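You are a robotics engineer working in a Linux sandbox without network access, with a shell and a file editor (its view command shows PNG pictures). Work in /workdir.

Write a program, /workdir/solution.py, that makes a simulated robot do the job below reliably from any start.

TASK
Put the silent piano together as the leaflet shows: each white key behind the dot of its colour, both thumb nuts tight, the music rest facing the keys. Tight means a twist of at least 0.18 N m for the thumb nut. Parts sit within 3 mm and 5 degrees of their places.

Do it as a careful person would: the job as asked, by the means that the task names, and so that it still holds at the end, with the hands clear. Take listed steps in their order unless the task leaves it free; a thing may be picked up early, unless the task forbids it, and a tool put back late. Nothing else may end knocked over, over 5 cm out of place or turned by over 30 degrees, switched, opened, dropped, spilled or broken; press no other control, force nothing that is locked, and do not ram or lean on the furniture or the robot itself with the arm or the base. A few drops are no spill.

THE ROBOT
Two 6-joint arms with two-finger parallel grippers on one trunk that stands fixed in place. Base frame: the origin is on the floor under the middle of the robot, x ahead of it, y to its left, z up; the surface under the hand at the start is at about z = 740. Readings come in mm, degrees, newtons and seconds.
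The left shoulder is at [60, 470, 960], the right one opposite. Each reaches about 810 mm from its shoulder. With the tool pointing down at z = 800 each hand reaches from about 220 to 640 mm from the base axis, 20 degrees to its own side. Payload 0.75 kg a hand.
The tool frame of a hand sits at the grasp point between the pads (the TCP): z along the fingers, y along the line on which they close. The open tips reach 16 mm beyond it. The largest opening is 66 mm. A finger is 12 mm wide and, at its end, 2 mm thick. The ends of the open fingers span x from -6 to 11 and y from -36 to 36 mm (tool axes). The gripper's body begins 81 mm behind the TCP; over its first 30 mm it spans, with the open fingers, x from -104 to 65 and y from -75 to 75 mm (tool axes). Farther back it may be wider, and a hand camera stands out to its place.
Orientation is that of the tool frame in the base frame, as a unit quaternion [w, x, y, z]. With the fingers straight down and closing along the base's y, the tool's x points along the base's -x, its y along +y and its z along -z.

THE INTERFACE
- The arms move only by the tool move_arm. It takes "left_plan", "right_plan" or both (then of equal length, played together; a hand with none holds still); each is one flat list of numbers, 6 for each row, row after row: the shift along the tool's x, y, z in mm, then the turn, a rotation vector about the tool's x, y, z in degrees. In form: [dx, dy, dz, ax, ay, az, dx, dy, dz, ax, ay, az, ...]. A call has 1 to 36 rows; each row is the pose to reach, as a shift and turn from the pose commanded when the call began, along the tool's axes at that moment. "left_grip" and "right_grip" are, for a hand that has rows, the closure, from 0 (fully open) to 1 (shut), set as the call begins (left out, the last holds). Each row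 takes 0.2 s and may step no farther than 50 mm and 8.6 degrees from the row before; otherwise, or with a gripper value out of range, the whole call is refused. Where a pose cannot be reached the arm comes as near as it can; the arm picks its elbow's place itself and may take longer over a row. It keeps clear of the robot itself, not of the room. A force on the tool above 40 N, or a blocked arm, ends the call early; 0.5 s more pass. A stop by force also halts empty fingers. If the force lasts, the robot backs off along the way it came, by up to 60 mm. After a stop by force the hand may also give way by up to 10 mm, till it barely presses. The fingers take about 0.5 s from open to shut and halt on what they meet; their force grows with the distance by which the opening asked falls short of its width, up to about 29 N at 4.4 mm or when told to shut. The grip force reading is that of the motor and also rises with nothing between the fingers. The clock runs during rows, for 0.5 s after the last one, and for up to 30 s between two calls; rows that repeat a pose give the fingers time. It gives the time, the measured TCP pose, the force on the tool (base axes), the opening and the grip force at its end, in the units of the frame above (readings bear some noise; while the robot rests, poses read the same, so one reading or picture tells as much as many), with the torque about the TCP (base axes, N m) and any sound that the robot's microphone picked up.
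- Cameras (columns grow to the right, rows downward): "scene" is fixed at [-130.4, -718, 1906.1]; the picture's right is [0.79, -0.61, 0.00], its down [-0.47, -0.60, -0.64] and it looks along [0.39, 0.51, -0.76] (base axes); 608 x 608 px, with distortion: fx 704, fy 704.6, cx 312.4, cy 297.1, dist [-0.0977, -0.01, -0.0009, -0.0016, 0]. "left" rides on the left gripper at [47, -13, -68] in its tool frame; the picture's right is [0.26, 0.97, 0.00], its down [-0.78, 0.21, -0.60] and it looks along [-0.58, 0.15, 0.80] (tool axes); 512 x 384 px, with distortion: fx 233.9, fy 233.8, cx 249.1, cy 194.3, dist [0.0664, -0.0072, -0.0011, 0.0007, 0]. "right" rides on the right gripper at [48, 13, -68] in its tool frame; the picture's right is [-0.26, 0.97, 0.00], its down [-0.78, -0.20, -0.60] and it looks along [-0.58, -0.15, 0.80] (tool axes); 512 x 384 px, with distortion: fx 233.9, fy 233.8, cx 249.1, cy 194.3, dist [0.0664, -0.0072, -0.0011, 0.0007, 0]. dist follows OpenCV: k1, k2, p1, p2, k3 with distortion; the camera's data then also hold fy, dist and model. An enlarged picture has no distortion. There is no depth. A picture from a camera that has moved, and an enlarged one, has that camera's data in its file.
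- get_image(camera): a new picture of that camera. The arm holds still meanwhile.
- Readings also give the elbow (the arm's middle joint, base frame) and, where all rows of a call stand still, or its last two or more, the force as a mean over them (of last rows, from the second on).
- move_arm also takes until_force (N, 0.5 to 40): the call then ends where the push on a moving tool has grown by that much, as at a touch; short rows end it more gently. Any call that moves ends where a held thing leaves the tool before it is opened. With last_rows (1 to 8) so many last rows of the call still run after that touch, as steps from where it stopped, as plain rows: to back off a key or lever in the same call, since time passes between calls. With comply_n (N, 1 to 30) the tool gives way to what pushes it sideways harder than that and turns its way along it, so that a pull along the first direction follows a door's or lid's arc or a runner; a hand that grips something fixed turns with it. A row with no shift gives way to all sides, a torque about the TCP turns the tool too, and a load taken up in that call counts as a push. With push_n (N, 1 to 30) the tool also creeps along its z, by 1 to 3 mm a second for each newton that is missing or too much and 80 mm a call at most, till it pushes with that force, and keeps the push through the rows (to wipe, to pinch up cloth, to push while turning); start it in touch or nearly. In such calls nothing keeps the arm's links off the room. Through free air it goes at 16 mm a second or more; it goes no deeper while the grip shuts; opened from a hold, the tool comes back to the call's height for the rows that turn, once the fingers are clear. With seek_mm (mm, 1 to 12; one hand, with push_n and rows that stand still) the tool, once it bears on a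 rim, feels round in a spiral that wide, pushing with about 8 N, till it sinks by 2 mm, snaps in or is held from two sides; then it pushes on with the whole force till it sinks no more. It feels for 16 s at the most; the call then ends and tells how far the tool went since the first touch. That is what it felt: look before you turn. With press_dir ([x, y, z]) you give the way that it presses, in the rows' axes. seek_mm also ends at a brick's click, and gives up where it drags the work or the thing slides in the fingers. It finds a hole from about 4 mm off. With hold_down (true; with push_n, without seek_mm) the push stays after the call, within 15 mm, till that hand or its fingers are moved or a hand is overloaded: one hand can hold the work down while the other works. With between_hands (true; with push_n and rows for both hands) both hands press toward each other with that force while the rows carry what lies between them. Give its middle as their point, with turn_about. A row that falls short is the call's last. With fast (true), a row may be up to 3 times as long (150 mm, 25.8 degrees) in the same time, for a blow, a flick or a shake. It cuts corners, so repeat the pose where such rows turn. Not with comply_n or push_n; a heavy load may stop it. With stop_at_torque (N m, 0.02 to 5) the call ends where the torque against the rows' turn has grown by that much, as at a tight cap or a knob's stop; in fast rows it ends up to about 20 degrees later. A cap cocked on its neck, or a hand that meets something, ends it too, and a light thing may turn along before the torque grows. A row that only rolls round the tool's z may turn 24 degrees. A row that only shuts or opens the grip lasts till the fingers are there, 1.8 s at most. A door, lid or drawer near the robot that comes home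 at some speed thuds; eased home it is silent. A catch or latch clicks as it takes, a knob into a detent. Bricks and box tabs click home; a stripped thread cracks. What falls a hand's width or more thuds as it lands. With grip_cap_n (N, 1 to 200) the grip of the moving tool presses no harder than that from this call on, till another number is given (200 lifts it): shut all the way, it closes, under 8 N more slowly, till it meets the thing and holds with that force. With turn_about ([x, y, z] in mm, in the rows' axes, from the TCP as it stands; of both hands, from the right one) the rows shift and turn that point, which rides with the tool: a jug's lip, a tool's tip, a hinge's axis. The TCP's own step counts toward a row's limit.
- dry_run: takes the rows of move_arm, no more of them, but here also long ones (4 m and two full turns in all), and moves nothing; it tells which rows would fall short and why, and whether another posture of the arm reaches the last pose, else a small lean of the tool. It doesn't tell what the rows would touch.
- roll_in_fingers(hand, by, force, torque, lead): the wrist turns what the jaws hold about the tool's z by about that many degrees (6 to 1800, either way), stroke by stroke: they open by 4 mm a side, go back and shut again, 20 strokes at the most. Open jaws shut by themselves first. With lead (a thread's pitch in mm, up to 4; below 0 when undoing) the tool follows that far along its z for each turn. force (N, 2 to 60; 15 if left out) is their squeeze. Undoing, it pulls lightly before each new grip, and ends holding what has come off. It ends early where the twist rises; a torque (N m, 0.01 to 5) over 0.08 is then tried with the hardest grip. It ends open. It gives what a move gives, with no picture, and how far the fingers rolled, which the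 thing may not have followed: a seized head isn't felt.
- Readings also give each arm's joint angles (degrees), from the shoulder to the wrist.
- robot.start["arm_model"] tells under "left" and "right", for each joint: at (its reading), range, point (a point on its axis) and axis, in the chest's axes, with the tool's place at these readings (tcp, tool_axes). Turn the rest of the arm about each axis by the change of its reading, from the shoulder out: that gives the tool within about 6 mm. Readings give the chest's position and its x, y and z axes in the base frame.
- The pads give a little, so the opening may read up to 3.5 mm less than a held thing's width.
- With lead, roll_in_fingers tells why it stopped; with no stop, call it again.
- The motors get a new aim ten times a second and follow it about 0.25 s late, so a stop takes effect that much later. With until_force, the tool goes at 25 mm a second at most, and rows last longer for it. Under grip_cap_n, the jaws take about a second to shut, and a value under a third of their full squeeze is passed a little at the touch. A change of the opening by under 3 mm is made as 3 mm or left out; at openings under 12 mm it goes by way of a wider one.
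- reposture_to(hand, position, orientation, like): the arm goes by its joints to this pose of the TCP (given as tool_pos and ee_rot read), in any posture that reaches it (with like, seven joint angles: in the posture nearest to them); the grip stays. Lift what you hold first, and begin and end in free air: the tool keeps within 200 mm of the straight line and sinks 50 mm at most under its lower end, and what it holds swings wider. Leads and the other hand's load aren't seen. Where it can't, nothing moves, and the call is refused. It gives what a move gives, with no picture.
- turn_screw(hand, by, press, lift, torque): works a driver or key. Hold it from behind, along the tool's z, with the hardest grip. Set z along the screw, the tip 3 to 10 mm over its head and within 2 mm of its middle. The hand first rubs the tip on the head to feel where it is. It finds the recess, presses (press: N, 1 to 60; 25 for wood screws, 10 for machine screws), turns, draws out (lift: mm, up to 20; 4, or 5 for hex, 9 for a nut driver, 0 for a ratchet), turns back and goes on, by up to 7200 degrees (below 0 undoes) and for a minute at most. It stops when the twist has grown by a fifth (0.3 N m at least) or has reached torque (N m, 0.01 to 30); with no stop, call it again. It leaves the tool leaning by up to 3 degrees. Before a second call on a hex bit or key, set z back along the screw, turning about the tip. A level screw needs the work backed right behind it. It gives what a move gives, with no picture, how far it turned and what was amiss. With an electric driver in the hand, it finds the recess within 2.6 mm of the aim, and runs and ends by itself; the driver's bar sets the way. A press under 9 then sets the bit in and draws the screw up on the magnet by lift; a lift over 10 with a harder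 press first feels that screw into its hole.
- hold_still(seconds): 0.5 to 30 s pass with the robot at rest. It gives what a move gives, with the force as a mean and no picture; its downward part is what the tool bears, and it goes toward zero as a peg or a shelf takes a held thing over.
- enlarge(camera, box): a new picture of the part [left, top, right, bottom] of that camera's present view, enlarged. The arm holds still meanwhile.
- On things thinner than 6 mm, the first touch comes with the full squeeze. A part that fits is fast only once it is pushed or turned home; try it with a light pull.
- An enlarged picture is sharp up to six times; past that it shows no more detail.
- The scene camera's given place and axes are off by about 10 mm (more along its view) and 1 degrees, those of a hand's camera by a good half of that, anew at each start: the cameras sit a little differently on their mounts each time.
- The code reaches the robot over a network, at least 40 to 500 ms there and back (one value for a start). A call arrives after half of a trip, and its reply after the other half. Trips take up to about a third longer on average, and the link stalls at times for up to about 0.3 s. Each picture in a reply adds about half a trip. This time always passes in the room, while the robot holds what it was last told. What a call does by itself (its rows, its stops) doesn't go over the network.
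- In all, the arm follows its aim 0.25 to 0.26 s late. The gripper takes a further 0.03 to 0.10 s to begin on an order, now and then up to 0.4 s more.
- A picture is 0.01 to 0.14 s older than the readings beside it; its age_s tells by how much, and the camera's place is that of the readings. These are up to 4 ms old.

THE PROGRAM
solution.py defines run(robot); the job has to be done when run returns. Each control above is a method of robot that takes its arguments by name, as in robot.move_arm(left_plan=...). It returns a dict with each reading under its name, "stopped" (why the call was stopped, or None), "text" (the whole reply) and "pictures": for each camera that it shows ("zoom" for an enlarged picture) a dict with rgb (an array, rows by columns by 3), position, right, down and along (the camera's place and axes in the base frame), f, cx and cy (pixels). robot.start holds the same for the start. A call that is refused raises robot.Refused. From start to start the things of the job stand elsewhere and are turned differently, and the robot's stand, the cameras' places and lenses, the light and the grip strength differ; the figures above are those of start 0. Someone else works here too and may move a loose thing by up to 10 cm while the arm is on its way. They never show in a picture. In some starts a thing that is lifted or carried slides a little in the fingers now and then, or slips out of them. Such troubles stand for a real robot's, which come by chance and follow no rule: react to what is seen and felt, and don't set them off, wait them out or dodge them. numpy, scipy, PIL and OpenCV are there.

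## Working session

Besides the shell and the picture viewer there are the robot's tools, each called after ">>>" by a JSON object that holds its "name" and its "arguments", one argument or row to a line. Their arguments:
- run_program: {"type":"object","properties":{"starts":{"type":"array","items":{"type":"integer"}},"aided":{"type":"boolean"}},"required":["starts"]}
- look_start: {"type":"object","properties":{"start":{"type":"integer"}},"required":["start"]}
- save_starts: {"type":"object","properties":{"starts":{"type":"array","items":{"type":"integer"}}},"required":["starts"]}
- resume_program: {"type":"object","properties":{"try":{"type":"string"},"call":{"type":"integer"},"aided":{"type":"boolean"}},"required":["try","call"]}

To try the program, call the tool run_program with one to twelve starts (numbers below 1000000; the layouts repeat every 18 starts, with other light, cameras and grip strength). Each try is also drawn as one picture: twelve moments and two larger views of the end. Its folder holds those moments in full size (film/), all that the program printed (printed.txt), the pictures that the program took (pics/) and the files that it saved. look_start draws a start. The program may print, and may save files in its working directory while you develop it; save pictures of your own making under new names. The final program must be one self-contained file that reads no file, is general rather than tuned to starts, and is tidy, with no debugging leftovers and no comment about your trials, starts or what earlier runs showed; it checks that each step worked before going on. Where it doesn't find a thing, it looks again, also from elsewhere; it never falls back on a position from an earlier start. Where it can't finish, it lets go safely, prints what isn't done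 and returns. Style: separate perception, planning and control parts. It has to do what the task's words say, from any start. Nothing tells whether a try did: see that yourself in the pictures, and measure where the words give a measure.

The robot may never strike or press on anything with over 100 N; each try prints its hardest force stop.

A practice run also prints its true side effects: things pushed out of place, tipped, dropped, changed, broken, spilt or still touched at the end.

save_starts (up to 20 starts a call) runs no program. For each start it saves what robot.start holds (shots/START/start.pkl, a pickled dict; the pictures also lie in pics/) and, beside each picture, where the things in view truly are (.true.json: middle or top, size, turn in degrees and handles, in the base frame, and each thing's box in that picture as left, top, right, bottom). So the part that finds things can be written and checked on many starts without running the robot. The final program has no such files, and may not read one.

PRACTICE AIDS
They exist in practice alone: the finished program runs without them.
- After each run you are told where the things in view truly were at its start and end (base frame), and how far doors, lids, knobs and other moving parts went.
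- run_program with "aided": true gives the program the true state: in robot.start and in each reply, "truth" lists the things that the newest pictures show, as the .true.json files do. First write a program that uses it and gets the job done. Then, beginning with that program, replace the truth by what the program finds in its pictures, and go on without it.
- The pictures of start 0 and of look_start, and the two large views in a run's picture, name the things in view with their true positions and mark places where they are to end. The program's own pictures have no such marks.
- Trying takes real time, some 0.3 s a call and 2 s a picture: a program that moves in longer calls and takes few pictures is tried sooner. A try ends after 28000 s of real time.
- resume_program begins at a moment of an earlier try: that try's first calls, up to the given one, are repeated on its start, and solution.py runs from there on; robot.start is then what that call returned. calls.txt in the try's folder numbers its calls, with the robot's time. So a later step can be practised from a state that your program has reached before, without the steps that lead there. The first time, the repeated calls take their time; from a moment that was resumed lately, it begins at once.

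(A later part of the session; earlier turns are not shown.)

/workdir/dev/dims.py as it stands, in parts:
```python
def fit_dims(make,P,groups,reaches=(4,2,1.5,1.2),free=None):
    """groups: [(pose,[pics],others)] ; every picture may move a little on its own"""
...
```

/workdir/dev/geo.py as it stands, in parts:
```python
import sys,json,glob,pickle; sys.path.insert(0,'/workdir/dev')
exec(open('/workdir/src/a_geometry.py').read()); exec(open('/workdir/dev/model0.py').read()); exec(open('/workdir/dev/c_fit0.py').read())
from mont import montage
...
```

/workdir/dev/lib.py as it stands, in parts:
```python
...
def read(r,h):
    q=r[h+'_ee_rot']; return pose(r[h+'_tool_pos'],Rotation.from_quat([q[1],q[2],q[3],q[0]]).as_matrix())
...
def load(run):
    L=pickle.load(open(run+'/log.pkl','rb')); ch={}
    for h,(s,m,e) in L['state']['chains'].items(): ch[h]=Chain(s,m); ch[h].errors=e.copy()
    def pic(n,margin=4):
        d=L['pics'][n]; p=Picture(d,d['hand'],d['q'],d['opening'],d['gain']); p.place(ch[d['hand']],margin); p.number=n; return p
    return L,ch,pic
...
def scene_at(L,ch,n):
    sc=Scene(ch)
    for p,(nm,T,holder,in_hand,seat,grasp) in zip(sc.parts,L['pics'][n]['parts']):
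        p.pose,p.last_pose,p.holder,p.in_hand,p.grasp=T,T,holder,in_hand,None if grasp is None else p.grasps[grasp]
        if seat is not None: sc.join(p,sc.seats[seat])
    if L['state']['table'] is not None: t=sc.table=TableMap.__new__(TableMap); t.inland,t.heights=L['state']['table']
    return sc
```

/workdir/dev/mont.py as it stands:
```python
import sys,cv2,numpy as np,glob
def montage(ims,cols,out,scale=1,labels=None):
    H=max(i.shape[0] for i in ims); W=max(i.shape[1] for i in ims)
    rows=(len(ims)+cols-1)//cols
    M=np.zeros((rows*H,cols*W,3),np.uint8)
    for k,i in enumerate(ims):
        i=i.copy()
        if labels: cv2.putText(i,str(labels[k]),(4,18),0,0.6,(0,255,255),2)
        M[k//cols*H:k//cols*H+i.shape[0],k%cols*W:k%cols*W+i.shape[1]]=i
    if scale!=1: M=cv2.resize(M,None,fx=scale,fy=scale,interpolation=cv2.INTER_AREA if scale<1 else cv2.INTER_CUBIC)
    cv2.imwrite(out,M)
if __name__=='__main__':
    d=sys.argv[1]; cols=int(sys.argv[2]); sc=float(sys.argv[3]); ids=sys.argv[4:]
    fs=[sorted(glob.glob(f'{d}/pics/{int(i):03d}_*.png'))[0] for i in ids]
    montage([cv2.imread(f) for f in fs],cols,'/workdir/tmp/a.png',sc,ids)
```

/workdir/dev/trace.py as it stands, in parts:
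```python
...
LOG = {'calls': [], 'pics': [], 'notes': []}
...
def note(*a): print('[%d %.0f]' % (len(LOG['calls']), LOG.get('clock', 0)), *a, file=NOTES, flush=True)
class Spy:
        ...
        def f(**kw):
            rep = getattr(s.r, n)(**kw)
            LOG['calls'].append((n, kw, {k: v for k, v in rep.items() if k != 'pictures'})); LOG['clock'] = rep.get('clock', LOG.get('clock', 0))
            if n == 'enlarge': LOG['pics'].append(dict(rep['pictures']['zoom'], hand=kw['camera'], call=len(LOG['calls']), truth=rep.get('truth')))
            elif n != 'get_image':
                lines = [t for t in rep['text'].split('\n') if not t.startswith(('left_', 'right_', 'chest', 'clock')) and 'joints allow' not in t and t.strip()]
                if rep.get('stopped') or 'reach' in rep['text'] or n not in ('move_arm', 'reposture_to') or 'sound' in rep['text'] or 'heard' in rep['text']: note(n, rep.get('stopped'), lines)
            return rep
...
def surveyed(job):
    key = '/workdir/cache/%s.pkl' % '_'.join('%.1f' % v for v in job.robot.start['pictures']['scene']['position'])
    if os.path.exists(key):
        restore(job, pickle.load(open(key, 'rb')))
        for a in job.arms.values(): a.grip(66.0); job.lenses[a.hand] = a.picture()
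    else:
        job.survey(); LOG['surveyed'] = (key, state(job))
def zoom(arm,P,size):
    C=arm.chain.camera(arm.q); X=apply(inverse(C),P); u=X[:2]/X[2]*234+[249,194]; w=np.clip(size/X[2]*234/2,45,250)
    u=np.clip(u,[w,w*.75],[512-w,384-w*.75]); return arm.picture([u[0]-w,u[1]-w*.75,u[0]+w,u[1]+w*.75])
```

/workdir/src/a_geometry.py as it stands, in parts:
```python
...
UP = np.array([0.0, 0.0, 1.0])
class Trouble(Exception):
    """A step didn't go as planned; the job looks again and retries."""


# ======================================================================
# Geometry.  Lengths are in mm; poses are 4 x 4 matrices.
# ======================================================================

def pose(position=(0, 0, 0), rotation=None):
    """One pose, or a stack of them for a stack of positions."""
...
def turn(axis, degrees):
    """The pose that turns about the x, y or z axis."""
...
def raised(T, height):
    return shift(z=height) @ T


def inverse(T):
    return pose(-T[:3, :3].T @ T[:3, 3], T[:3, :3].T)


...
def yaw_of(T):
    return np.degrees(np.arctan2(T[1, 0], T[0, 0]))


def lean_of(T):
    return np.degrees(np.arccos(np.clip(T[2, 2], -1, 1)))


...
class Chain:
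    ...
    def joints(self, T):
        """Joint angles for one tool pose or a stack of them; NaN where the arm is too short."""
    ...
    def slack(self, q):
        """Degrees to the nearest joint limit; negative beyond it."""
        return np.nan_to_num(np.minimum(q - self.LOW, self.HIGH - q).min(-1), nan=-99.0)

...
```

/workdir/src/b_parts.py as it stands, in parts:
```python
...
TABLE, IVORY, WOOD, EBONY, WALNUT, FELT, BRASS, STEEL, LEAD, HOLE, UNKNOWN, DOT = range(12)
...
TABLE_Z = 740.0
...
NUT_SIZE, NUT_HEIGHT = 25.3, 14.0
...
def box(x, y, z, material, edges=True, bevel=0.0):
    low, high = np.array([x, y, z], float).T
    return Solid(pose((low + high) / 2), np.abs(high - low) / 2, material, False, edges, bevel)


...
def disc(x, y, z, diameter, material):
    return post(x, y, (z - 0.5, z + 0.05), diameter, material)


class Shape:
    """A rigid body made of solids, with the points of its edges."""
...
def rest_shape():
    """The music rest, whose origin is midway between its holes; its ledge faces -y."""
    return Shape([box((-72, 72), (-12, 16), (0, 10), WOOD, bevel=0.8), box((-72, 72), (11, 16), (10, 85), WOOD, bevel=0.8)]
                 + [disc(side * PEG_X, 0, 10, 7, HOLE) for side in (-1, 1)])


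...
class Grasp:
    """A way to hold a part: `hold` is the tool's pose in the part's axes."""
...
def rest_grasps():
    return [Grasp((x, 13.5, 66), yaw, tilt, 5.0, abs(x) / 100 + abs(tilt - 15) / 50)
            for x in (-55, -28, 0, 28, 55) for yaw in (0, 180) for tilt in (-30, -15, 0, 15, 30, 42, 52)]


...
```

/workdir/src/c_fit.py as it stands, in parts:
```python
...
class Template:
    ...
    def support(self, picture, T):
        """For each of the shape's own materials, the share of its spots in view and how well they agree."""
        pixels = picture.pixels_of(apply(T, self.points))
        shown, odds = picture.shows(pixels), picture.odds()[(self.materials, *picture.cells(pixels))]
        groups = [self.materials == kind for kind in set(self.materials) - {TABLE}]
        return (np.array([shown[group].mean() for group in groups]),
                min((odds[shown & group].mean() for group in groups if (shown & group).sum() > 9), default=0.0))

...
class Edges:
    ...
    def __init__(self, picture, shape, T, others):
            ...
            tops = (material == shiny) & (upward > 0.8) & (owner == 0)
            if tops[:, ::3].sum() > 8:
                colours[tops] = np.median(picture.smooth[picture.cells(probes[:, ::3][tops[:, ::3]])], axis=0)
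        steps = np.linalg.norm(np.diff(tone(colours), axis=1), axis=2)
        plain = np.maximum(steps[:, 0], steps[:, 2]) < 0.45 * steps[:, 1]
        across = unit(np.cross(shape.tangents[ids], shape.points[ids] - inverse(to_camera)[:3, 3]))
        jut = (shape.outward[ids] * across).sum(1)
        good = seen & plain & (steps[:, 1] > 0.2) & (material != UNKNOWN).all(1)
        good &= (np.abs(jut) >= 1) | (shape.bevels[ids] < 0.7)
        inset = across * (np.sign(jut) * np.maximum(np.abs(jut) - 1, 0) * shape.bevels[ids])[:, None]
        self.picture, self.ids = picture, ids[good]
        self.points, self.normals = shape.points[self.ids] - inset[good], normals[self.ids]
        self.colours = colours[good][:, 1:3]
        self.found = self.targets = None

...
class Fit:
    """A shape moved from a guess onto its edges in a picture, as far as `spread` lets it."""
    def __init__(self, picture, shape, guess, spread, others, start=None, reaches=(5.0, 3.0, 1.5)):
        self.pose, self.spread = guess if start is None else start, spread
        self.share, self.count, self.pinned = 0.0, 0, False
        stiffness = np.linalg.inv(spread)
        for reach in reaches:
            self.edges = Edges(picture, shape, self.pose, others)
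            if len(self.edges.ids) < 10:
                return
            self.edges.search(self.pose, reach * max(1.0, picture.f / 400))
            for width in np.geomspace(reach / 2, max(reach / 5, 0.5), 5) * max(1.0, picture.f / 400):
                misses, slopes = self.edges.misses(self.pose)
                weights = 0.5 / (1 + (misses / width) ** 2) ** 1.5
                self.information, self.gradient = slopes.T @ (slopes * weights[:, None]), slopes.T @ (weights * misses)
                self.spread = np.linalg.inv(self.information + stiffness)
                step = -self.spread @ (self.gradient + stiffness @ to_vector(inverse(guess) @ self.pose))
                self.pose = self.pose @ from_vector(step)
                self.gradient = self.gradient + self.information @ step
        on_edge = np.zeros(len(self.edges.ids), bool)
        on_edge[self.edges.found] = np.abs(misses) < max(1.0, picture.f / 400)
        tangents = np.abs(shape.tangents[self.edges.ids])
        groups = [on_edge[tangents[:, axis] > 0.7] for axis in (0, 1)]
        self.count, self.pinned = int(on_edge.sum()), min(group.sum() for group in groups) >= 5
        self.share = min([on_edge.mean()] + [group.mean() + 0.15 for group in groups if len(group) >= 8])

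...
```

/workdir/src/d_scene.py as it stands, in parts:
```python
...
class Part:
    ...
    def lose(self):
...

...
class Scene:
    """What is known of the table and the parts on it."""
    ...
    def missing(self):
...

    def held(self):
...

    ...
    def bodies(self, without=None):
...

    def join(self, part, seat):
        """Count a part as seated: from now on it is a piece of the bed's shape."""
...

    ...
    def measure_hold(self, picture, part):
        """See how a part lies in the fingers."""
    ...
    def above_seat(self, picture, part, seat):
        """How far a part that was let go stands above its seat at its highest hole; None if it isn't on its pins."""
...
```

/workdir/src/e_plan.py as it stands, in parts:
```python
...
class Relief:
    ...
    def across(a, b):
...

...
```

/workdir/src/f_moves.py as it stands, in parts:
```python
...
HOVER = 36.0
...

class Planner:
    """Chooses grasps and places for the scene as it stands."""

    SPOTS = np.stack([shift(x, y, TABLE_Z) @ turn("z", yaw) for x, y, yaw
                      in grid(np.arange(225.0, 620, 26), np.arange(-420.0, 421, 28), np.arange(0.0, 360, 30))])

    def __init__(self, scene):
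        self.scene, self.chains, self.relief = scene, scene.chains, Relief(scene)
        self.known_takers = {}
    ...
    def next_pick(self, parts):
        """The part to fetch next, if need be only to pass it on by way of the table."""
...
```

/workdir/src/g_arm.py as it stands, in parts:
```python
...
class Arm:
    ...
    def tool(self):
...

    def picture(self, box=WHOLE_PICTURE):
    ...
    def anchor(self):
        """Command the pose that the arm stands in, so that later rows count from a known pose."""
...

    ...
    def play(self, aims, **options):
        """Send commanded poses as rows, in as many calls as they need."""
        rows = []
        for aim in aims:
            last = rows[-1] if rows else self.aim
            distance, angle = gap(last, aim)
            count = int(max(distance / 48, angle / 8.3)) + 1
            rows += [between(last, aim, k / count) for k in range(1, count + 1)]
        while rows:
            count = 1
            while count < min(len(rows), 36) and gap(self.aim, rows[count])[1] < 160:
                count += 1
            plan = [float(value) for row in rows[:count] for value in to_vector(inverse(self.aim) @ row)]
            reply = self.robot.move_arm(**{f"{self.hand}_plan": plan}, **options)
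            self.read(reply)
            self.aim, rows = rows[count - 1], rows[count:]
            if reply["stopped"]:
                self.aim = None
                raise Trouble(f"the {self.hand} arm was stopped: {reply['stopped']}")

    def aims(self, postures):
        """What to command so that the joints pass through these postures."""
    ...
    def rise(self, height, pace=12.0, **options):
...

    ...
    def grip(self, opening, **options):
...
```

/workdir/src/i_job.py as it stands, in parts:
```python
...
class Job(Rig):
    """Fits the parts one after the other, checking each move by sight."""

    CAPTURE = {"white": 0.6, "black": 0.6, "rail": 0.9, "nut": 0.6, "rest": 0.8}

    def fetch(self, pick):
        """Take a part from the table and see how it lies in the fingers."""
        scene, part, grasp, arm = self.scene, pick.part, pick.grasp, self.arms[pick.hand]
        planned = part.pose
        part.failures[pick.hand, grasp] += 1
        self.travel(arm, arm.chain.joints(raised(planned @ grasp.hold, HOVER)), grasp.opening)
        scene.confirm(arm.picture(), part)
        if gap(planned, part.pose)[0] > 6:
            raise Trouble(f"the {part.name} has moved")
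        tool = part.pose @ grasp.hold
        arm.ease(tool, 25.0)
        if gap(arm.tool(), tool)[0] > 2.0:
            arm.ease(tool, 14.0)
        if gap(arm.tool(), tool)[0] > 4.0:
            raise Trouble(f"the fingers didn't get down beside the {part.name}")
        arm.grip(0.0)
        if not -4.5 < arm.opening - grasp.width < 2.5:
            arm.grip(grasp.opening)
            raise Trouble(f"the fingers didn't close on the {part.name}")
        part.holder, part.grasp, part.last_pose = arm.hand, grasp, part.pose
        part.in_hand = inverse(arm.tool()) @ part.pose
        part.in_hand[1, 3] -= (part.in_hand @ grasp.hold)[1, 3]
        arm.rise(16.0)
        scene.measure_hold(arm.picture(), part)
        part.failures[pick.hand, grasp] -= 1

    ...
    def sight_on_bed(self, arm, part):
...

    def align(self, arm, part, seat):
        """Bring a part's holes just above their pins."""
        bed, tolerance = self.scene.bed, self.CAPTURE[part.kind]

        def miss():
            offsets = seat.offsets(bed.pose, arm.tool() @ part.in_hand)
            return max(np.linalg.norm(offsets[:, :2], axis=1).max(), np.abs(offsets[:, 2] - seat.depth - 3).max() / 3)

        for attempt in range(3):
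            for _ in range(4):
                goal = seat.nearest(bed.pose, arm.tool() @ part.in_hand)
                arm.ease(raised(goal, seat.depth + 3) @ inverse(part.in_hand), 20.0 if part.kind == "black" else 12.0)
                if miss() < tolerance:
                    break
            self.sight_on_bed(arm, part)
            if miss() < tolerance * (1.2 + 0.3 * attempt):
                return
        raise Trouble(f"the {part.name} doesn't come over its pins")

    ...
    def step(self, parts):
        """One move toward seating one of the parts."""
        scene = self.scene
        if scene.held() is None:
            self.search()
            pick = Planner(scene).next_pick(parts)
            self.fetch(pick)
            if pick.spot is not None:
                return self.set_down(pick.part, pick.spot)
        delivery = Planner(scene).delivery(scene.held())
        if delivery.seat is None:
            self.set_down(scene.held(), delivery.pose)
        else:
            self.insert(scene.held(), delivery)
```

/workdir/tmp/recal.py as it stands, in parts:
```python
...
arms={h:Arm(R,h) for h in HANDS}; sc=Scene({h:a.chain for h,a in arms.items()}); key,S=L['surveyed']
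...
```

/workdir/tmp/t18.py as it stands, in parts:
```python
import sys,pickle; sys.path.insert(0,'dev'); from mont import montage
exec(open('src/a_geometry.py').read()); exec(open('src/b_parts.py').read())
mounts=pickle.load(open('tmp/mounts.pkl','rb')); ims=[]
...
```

View /workdir/tmp/v.png

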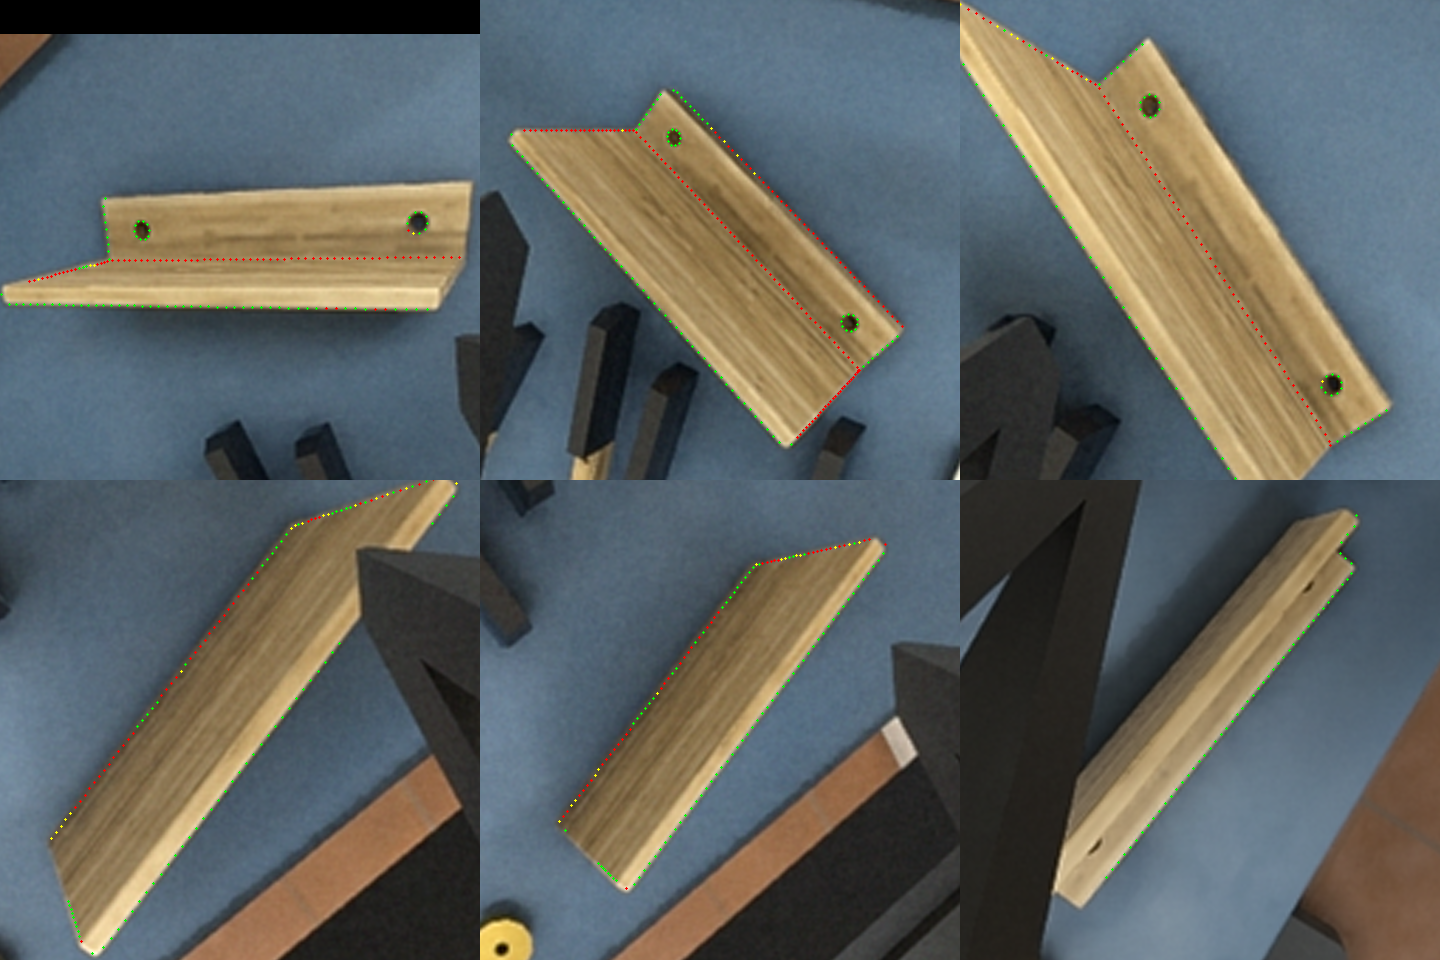

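```bash
cd /workdir; cat dev/dims.py; python3 - <<'E'
s=open('src/c_fit.py').read()
s=s.replace("good &= (np.abs(jut) >= 1) | (shape.bevels[ids] < 0.7)","good &= ((np.abs(jut) >= 1) & (material[:, 1] != material[:, 2])) | (shape.bevels[ids] < 0.7)")
s=s.replace("self.colours = colours[good][:, 1:3]","self.colours, self.across = colours[good][:, 1:3], across[good]")
s=s.replace("""        tangents = np.abs(shape.tangents[self.edges.ids])
        groups = [on_edge[tangents[:, axis] > 0.7] for axis in (0, 1)]
""","""        groups = [on_edge[np.abs(self.edges.across[:, axis]) > 0.5] for axis in (0, 1)]
""")
open('src/c_fit.py','w').write(s)
E
cat > tmp/v8.py <<'E'
exec(open('/workdir/dev/lib.py').read())
data=[]
for run in ('010_start0','010_start3','010_start7','010_start9'):
    L,ch,pic=load('runs/'+run); n0=next(n for n,d in enumerate(L['pics']) if d['opening']<60); sc=scene_at(L,ch,n0); P=sc.parts[17]
    for n in range(2,n0):
        p=pic(n)
        if P.template.support(p,P.pose)[0].min()>.6 and np.linalg.norm(P.pose[:3,3]-p.pose[:3,3])<380: data.append((p,P.pose,sc.bodies(P)))
def mk(hw=72,y0=11,y1=16,top=85,yf=-12,yb=16,lw=72):
    return Shape([box((-lw,lw),(yf,yb),(0,10),WOOD,bevel=.8),box((-hw,hw),(y0,y1),(10,top),WOOD,bevel=.8)]+[disc(s*55,0,10,7,HOLE) for s in(-1,1)])
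def score(**k):
    sh=mk(**k); fs=[Fit(p,sh,T,Scene.AT_REST,o) for p,T,o in data]; return '%.3f'%np.mean([f.share for f in fs])
print(len(data),score())
for k,vs in dict(hw=(69,70,71,73),y0=(10,12),y1=(15,17,18),top=(83,87),yf=(-13,-11),yb=(14,15,17),lw=(71,73)).items(): print(k,[(v,score(**{k:v})) for v in vs])
E
python3 tmp/v8.py
```

```text
def fit_dims(make,P,groups,reaches=(4,2,1.5,1.2),free=None):
    """groups: [(pose,[pics],others)] ; every picture may move a little on its own"""
    P=dict(P); names=free or list(P); poses=[[T.copy() for _ in pics] for T,pics,_ in groups]; base=[T.copy() for T,_,_ in groups]
    for reach in reaches:
        sh=make(**P); ats=[s.outline()[0] for s in sh.solids]
        pts=lambda Q:np.concatenate([apply(s.frame,a*s.half) for s,a in zip(make(**Q).solids,ats)])
        D=[(pts({**P,n:P[n]+.01})-sh.points)/.01 for n in names]
        npic=sum(len(g[1]) for g in groups); N=len(names)+6*len(groups)+6*npic; H=np.zeros((N,N)); g=np.zeros(N); col=len(names)+6*len(groups); rms=[]
        for gi,(_,pics,others) in enumerate(groups):
            gc=len(names)+6*gi
            H[gc:gc+6,gc:gc+6]+=np.diag(np.array([10,10,.5,.2,.2,5.])**-2); b=base[gi]; g[gc+2]+=(b[2,3]-740)/.25; tl=to_vector(inverse(shift(*b[:3,3])@turn('z',yaw_of(b)))@b); g[gc+3:gc+5]+=tl[3:5]/.04
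            for k,p in enumerate(pics):
                T=poses[gi][k]; e=Edges(p,sh,T,others)
                S=np.diag(np.array([.3,.3,.3,.1,.1,.1])**-2); H[col:col+6,col:col+6]+=S; g[col:col+6]+=S@to_vector(inverse(b)@T)
                if len(e.ids)>8:
                    e.search(T,reach*max(1,p.f/400)); m,J=e.misses(T); w=.3/(1+(m/(reach/2*max(1,p.f/400)))**2)**1.5; ids=e.ids[e.found]
                    A=np.zeros((len(m),N)); A[:,:len(names)]=np.stack([(J[:,:3]*d[ids]).sum(1) for d in D],1); A[:,gc:gc+6]=J; A[:,col:col+6]=J
                    H+=A.T@(A*w[:,None]); g+=A.T@(w*m); rms.append('%d/%d:%.2f'%(len(m),len(e.ids),np.median(np.abs(m))))
                col+=6
        H[:len(names),:len(names)]+=np.eye(len(names))/4; C=np.linalg.inv(H); st=-C@g; col=len(names)+6*len(groups)
        for i,n in enumerate(names): P[n]+=st[i]
        for gi,(_,pics,_) in enumerate(groups):
            gs=st[len(names)+6*gi:][:6]; base[gi]=base[gi]@from_vector(gs)
            for k in range(len(pics)): poses[gi][k]=poses[gi][k]@from_vector(gs+st[col:col+6]); col+=6
    print({n:'%.2f±%.2f'%(P[n],np.sqrt(C[i,i])) for i,n in enumerate(names)}); print('  ',*rms); return P,poses
15 0.775
hw [(69, '0.773'), (70, '0.793'), (71, '0.793'), (73, '0.759')]
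y0 [(10, '0.768'), (12, '0.713')]
y1 [(15, '0.822'), (17, '0.753'), (18, '0.759')]
top [(83, '0.757'), (87, '0.765')]
yf [(-13, '0.736'), (-11, '0.765')]
yb [(14, '0.722'), (15, '0.746'), (17, '0.816')]
lw [(71, '0.689'), (73, '0.763')]
```

```bash
cd /workdir; cat >> tmp/v8.py <<'E'
E
sed -i '/^print(len(data)/,$d' tmp/v8.py; cat >> tmp/v8.py <<'E'
exec(open('/workdir/dev/dims.py').read())
groups=[(T,[p],o) for p,T,o in data]
def mk(hw,y0,y1,top,yf,yb,lw,lh,hx):
    return Shape([box((-lw,lw),(yf,yb),(0,lh),WOOD,bevel=.8),box((-hw,hw),(y0,y1),(lh,top),WOOD,bevel=.8)]+[disc(s*hx,0,lh,7,HOLE) for s in(-1,1)])
P,poses=fit_dims(mk,dict(hw=70.5,y0=10.5,y1=15.2,top=85.1,yf=-12.1,yb=16.5,lw=72.1,lh=10.05,hx=55),groups,(2,1.5,1.2,1.2),free=['hw','y0','y1','top','yf','yb','lw','lh'])
print(np.mean([Fit(p,mk(**P),T,Scene.AT_REST,o).share for p,T,o in data]))
E
python3 tmp/v8.py
```

```text
{'hw': '70.24±0.48', 'y0': '10.35±0.39', 'y1': '15.62±0.39', 'top': '86.12±0.93', 'yf': '-12.26±0.37', 'yb': '15.51±0.62', 'lw': '72.26±0.33', 'lh': '9.97±0.91'}
   76/106:0.06 74/102:0.09 83/104:0.08 111/187:0.09 88/112:0.10 54/78:0.24 79/115:0.16 72/127:0.15 74/114:0.11 94/137:0.21 65/113:0.09 90/94:0.09 70/76:0.08 129/130:0.09 54/55:0.04
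0.787682047826046
```

```bash
cd /workdir; python3 - <<'E'
s=open('src/b_parts.py').read()
s=s.replace("Shape([box((-72, 72), (-12, 16), (0, 10), WOOD, bevel=0.8), box((-72, 72), (11, 16), (10, 85), WOOD, bevel=0.8)]","Shape([box((-72, 72), (-12, 16), (0, 10), WOOD, bevel=0.8),\n                  box((-70, 70), (10.5, 15.5), (10, 85.5), WOOD, bevel=0.8)]").replace("Grasp((x, 13.5, 66)","Grasp((x, 13, 66)")
open('src/b_parts.py','w').write(s)
s=open('src/g_arm.py').read()
s=s.replace('''                self.aim = None
                raise Trouble(f"the {self.hand} arm was stopped: {reply['stopped']}")''','''                self.aim = None
                raise Stopped(f"the {self.hand} arm was {reply['stopped']}")''')
open('src/g_arm.py','w').write(s)
s=open('src/a_geometry.py').read()
s=s.replace('''retries."""
''','''retries."""


class Stopped(Trouble):
    """A move ended early: at a touch, at a torque, or because the load left the hand."""
''')
open('src/a_geometry.py','w').write(s)
s=open('src/i_job.py').read()
s=s.replace('{"white": 0.6, "black": 0.6, "rail": 0.9, "nut": 0.6, "rest": 0.8}','{"white": 1.0, "black": 0.9, "rail": 1.1, "nut": 0.8, "rest": 1.1}')
s=s.replace("""        self.sight_on_bed(arm, part)
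        offsets = seat""","""        scene.measure_hold(arm.picture(), part)
        offsets = seat""")
s+='''
    def recover(self):
        """Get clear of the work after a setback, and find out whether the load is still held."""
        part = self.scene.held()
        if part is not None:
            arm = self.arms[part.holder]
            arm.grip(0.0)
            if abs(arm.opening - part.grasp.width + 1) > 3.5:
                part.pose = arm.tool() @ part.in_hand
                part.lose()
        for arm in self.arms.values():
            if arm.tool()[2, 3] < TABLE_Z + 110:
                arm.rise(25.0)
'''
open('src/i_job.py','w').write(s)
s=open('src/f_moves.py').read()
s=s.replace('''class Planner:''','''def stroke_range(chain, axis, hold):
    """How far (degrees) a hand that holds a nut can swing about its upright `axis`, clockwise and back."""
    limits = []
    for sign in (-1, 1):
        angles = sign * np.arange(0.0, 330.0, 5.0)
        q = chain.joints(np.stack([axis @ turn("z", angle) @ hold for angle in angles]))
        good = (chain.slack(q) > 1) & (q[:, 2] > 20) & np.r_[True, np.abs(np.diff(q, axis=0)).max(1) < 30]
        limits.append(angles[max(np.argmin(np.r_[good, False]) - 1, 0)])
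    return limits


class Planner:''')
open('src/f_moves.py','w').write(s)
E
cat > dev/e8.py <<'E'
def screw(self, arm, part, seat):
    sc = self.scene; bed = sc.bed; vertical = part.grasp.tilt == 0
    base = bed.pose @ seat.pose
    def now():
        T = inverse(base) @ arm.tool() @ hold_inv; return 'xyz %s yaw %.1f lean %.1f open %.1f mom %s F %s' % (T[:3, 3], yaw_of(T), lean_of(T), arm.opening, arm.moment, LOG['calls'][-1][2].get(arm.hand + '_contact_force'))
    def peek():
        p = zoom(arm, base[:3, 3] + 12 * UP, 70); note('   zoom pic', p.number)
    hold_inv = part.in_hand; hold = inverse(hold_inv); note('before', now()); peek()
    arm.rise(-8.0, 2.0); note('down', now()); peek()
    yaw = yaw_of(inverse(base) @ arm.tool() @ hold_inv); axis = base @ turn('z', yaw); lo, hi = stroke_range(arm.chain, raised(axis, 6), hold); note('range', lo, hi)
    def swing(a, b, h, **kw):
        n = int(abs(b - a) / 8) + 1
        way = arm.chain.joints(np.stack([raised(axis, h) @ turn('z', t) @ hold for t in np.linspace(a, b, n + 1)[1:]]))
        if arm.aim is None: arm.anchor()
        arm.play(arm.aims(way), **kw)
    end = max(lo, -180.0); stroke = min(180, (hi - end) // 30 * 30); h = 3.0; total = 0
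    try: swing(0, end, h, stop_at_torque=0.3)
    except Stopped as e: note('first', e)
    note('first stroke', now()); peek(); total += -end
    part.holder = None; part.pose = base
    if vertical and MODE == 'roll':
        for k in range(5):
            r = self.robot.roll_in_fingers(hand=arm.hand, by=720, force=15, torque=0.25, lead=1.0); arm.read(r); arm.aim = None; note('rolled', now()); peek()
            if 'twist' in r['text'] or 'tight' in r['text']: break
    else:
        stops = 0
        for k in range(26):
            arm.grip(NUT_SIZE + 8)
            h = float(np.clip((inverse(base) @ arm.tool() @ hold_inv)[2, 3] - 0.5, 0.5, 8)) if k == 0 else max(h - stroke / 360, 0.5)
            at = yaw_of(inverse(axis) @ arm.tool() @ hold_inv); at += 360 * np.round((end - at) / 360)
            swing(at, end + stroke, h)
            if k % 3 == 0: peek()
            arm.grip(0.0); m0 = now()
            try: swing(end + stroke, end, h, stop_at_torque=0.3); total += stroke
            except Stopped as e: stops += 1
            note('stroke', k, total, 'h %.1f' % h, m0, '->', now())
            if stops >= 3: break
    peek(); arm.grip(NUT_SIZE + 10); arm.rise(HOVER); p = arm.picture(); peek()
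    note('nut height', sc.above_seat(p, part, seat)); sc.join(part, seat)
Job.screw = screw
def main(job):
    global MODE
    surveyed(job); sc = job.scene; bad = 0; x = sc.bed.pose[0, 3]; MODE = 'roll' if x < 400 else 'own'
    for p in sc.parts:
        if p.pose is None: print('missing', p.name)
    plan = (('white', 3), ('black', 2), ('rail', 1), ('rest', 1)) if 420 < x < 450 else (('rail', 1), ('nut', 2), ('rest', 1))
    for kind, n in plan:
        for _ in range(n + 4):
            if sum(p.seat is not None for p in sc.parts if p.kind == kind) >= n: break
            try: job.step([p for p in sc.parts if p.kind == kind and p.seat is None])
            except Trouble as e:
                print(e); bad += 1
                if bad > 3: return
                job.recover()
E
python3 - <<'E'
s=open('/workdir/src/i_job.py').read()
s=s.replace("pick = Planner(scene).next_pick(parts)","""parts = [part for part in parts if part.pose is not None]
            if scene.bed.pose is None or not parts:
                raise Trouble(f"the {scene.missing()[0].name} is not to be seen")
            pick = Planner(scene).next_pick(parts)""")
open('/workdir/src/i_job.py','w').write(s)
E
./build.sh e8; (python3 tmp/recal.py runs/010_start0; python3 tmp/recal.py runs/010_start3) | grep runs/ > tmp/o1.txt & (python3 tmp/recal.py runs/010_start7; python3 tmp/recal.py runs/010_start9) | grep runs/ > tmp/o2.txt; wait; cat tmp/o1.txt tmp/o2.txt
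```

```text
all found at 19 all found at 20 all found at 21 all found at 22 runs/010_start0 23 missing [] cpu 38 [np.float64(0.45), np.float64(0.38)]
all found at 20 all found at 21 all found at 22 runs/010_start3 23 missing [] cpu 28 [np.float64(0.41), np.float64(0.41)]
runs/010_start7 14 missing [] cpu 15 [np.float64(0.89), np.float64(0.53)]
runs/010_start9 21 missing [] cpu 37 [np.float64(0.49), np.float64(0.5)]
```

>>> {"name": "run_program", "arguments": {
  "starts": [0,3,9]
}}

```text
start 0: the program ran to its end; ended at 173 s after 93 calls; force stops 0; side effects: none; picture: runs/011_start0/film.png
truly, at the start (base frame, mm): key bed middle [433.0, 51.0, 772.0], turned -84.0 degrees; red dot key middle [433.0, 425.0, 747.0], turned -89.0 degrees; black key middle [450.0, -223.0, 753.0], turned -89.0 degrees; orange dot key middle [418.0, 217.0, 747.0], turned -90.0 degrees; black key middle [537.0, -269.0, 753.0], turned -90.0 degrees; yellow dot key middle [418.0, 327.0, 747.0], turned -90.0 degrees; green dot key middle [460.0, -166.0, 747.0], turned -90.0 degrees; black key middle [459.0, -314.0, 753.0], turned -93.0 degrees; teal dot key middle [488.0, 553.0, 747.0], turned -123.0 degrees; black key middle [442.0, -347.0, 753.0], turned -90.0 degrees; blue dot key middle [438.0, -119.0, 747.0], turned -93.0 degrees; black key middle [472.0, -431.0, 753.0], turned -108.0 degrees; purple dot key middle [459.0, 374.0, 747.0], turned -89.0 degrees; pink dot key middle [469.0, 272.0, 747.0], turned -86.0 degrees; key rail middle [228.0, 420.0, 752.0], turned 82.0 degrees; music rest middle [284.0, -289.0, 782.0], turned -117.0 degrees
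truly, at the end (base frame, mm): key bed middle [433.0, 51.0, 772.0], turned -84.0 degrees; red dot key middle [433.0, 425.0, 747.0], turned -89.0 degrees; black key middle [450.0, -223.0, 753.0], turned -89.0 degrees; orange dot key middle [436.0, 111.0, 771.0], turned -84.0 degrees; black key middle [537.0, -269.0, 753.0], turned -90.0 degrees; yellow dot key middle [418.0, 327.0, 747.0], turned -90.0 degrees; green dot key middle [460.0, -166.0, 747.0], turned -90.0 degrees; black key middle [459.0, -314.0, 753.0], turned -93.0 degrees; teal dot key middle [443.0, 40.0, 771.0], turned -84.0 degrees; black key middle [442.0, -347.0, 753.0], turned -90.0 degrees; blue dot key middle [445.0, 17.0, 771.0], turned -84.0 degrees; black key middle [472.0, -431.0, 753.0], turned -108.0 degrees; purple dot key middle [459.0, 374.0, 747.0], turned -89.0 degrees; pink dot key middle [469.0, 272.0, 747.0], turned -86.0 degrees; key rail middle [228.0, 420.0, 752.0], turned 82.0 degrees; music rest middle [284.0, -289.0, 782.0], turned -117.0 degrees
the right arm was stopped in row 5 (right hand): the held thing left the tool; the commanded pose is now the measured one
the blue key didn't go over its pins
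the orange key isn't down in its place
the orange key isn't where it was
real 887 cpu 15 pics 29

start 3: the program ran to its end; ended at 43 s after 26 calls; force stops 0; side effects: none; picture: runs/011_start3/film.png
truly, at the start (base frame, mm): key bed middle [365.0, -41.0, 772.0], turned -86.0 degrees; red dot key middle [433.0, 327.0, 747.0], turned -88.0 degrees; black key middle [379.0, -326.0, 753.0], turned -89.0 degrees; orange dot key middle [408.0, 136.0, 747.0], turned -90.0 degrees; black key middle [445.0, -373.0, 753.0], turned -89.0 degrees; yellow dot key middle [430.0, 236.0, 747.0], turned -91.0 degrees; green dot key middle [435.0, -276.0, 747.0], turned -88.0 degrees; black key middle [422.0, -405.0, 753.0], turned -88.0 degrees; teal dot key middle [541.0, 385.0, 747.0], turned -97.0 degrees; black key middle [455.0, -446.0, 753.0], turned -91.0 degrees; blue dot key middle [427.0, -222.0, 747.0], turned -91.0 degrees; black key middle [567.0, -491.0, 753.0], turned -94.0 degrees; purple dot key middle [417.0, 281.0, 747.0], turned -90.0 degrees; pink dot key middle [426.0, 179.0, 747.0], turned -90.0 degrees; key rail middle [241.0, 233.0, 752.0], turned -94.0 degrees; music rest middle [258.0, -447.0, 782.0], turned -75.0 degrees
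truly, at the end (base frame, mm): key bed middle [365.0, -41.0, 772.0], turned -86.0 degrees; red dot key middle [433.0, 327.0, 747.0], turned -88.0 degrees; black key middle [379.0, -326.0, 753.0], turned -89.0 degrees; orange dot key middle [408.0, 136.0, 747.0], turned -90.0 degrees; black key middle [445.0, -373.0, 753.0], turned -89.0 degrees; yellow dot key middle [430.0, 236.0, 747.0], turned -91.0 degrees; green dot key middle [435.0, -276.0, 747.0], turned -88.0 degrees; black key middle [422.0, -405.0, 753.0], turned -88.0 degrees; teal dot key middle [541.0, 385.0, 747.0], turned -97.0 degrees; black key middle [455.0, -446.0, 753.0], turned -91.0 degrees; blue dot key middle [427.0, -222.0, 747.0], turned -91.0 degrees; black key middle [567.0, -491.0, 753.0], turned -94.0 degrees; purple dot key middle [417.0, 281.0, 747.0], turned -90.0 degrees; pink dot key middle [426.0, 179.0, 747.0], turned -90.0 degrees; key rail middle [241.0, 233.0, 752.0], turned -94.0 degrees; music rest middle [258.0, -447.0, 782.0], turned -75.0 degrees
the fingers didn't get down beside the key rail
the fingers didn't get down beside the key rail
the fingers didn't get down beside the key rail
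the fingers didn't get down beside the key rail
real 145 cpu 3 pics 6

start 9: the program ran to its end; ended at 341 s after 116 calls; force stops 0; side effects: none; picture: runs/011_start9/film.png
truly, at the start (base frame, mm): key bed middle [532.0, -149.0, 772.0], turned -87.0 degrees; red dot key middle [514.0, 240.0, 747.0], turned -90.0 degrees; black key middle [552.0, -424.0, 753.0], turned -92.0 degrees; orange dot key middle [444.0, 32.0, 747.0], turned -84.0 degrees; black key middle [536.0, -464.0, 753.0], turned -90.0 degrees; yellow dot key middle [517.0, 128.0, 747.0], turned -90.0 degrees; green dot key middle [509.0, -380.0, 747.0], turned -93.0 degrees; black key middle [531.0, -513.0, 753.0], turned -87.0 degrees; teal dot key middle [509.0, 325.0, 747.0], turned -67.0 degrees; black key middle [519.0, -561.0, 753.0], turned -90.0 degrees; blue dot key middle [602.0, -324.0, 747.0], turned -95.0 degrees; black key middle [446.0, -613.0, 753.0], turned -98.0 degrees; purple dot key middle [563.0, 169.0, 747.0], turned -90.0 degrees; pink dot key middle [560.0, 86.0, 747.0], turned -89.0 degrees; key rail middle [343.0, 198.0, 752.0], turned -86.0 degrees; music rest middle [355.0, -489.0, 782.0], turned -95.0 degrees
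truly, at the end (base frame, mm): key bed middle [532.0, -149.0, 772.0], turned -87.0 degrees; red dot key middle [514.0, 240.0, 747.0], turned -90.0 degrees; black key middle [552.0, -424.0, 753.0], turned -92.0 degrees; orange dot key middle [444.0, 32.0, 747.0], turned -84.0 degrees; black key middle [536.0, -464.0, 753.0], turned -90.0 degrees; yellow dot key middle [517.0, 128.0, 747.0], turned -90.0 degrees; green dot key middle [509.0, -380.0, 747.0], turned -93.0 degrees; black key middle [531.0, -513.0, 753.0], turned -87.0 degrees; teal dot key middle [509.0, 325.0, 747.0], turned -67.0 degrees; black key middle [519.0, -561.0, 753.0], turned -90.0 degrees; blue dot key middle [602.0, -324.0, 747.0], turned -95.0 degrees; black key middle [446.0, -613.0, 753.0], turned -98.0 degrees; purple dot key middle [563.0, 169.0, 747.0], turned -90.0 degrees; pink dot key middle [560.0, 86.0, 747.0], turned -89.0 degrees; key rail middle [575.0, -147.0, 796.0], turned -87.0 degrees; music rest middle [355.0, -489.0, 782.0], turned -95.0 degrees
the key rail isn't down in its place
the key rail isn't where it was
the key rail is not to be seen
the key rail is not to be seen
real 1392 cpu 75 pics 41
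```

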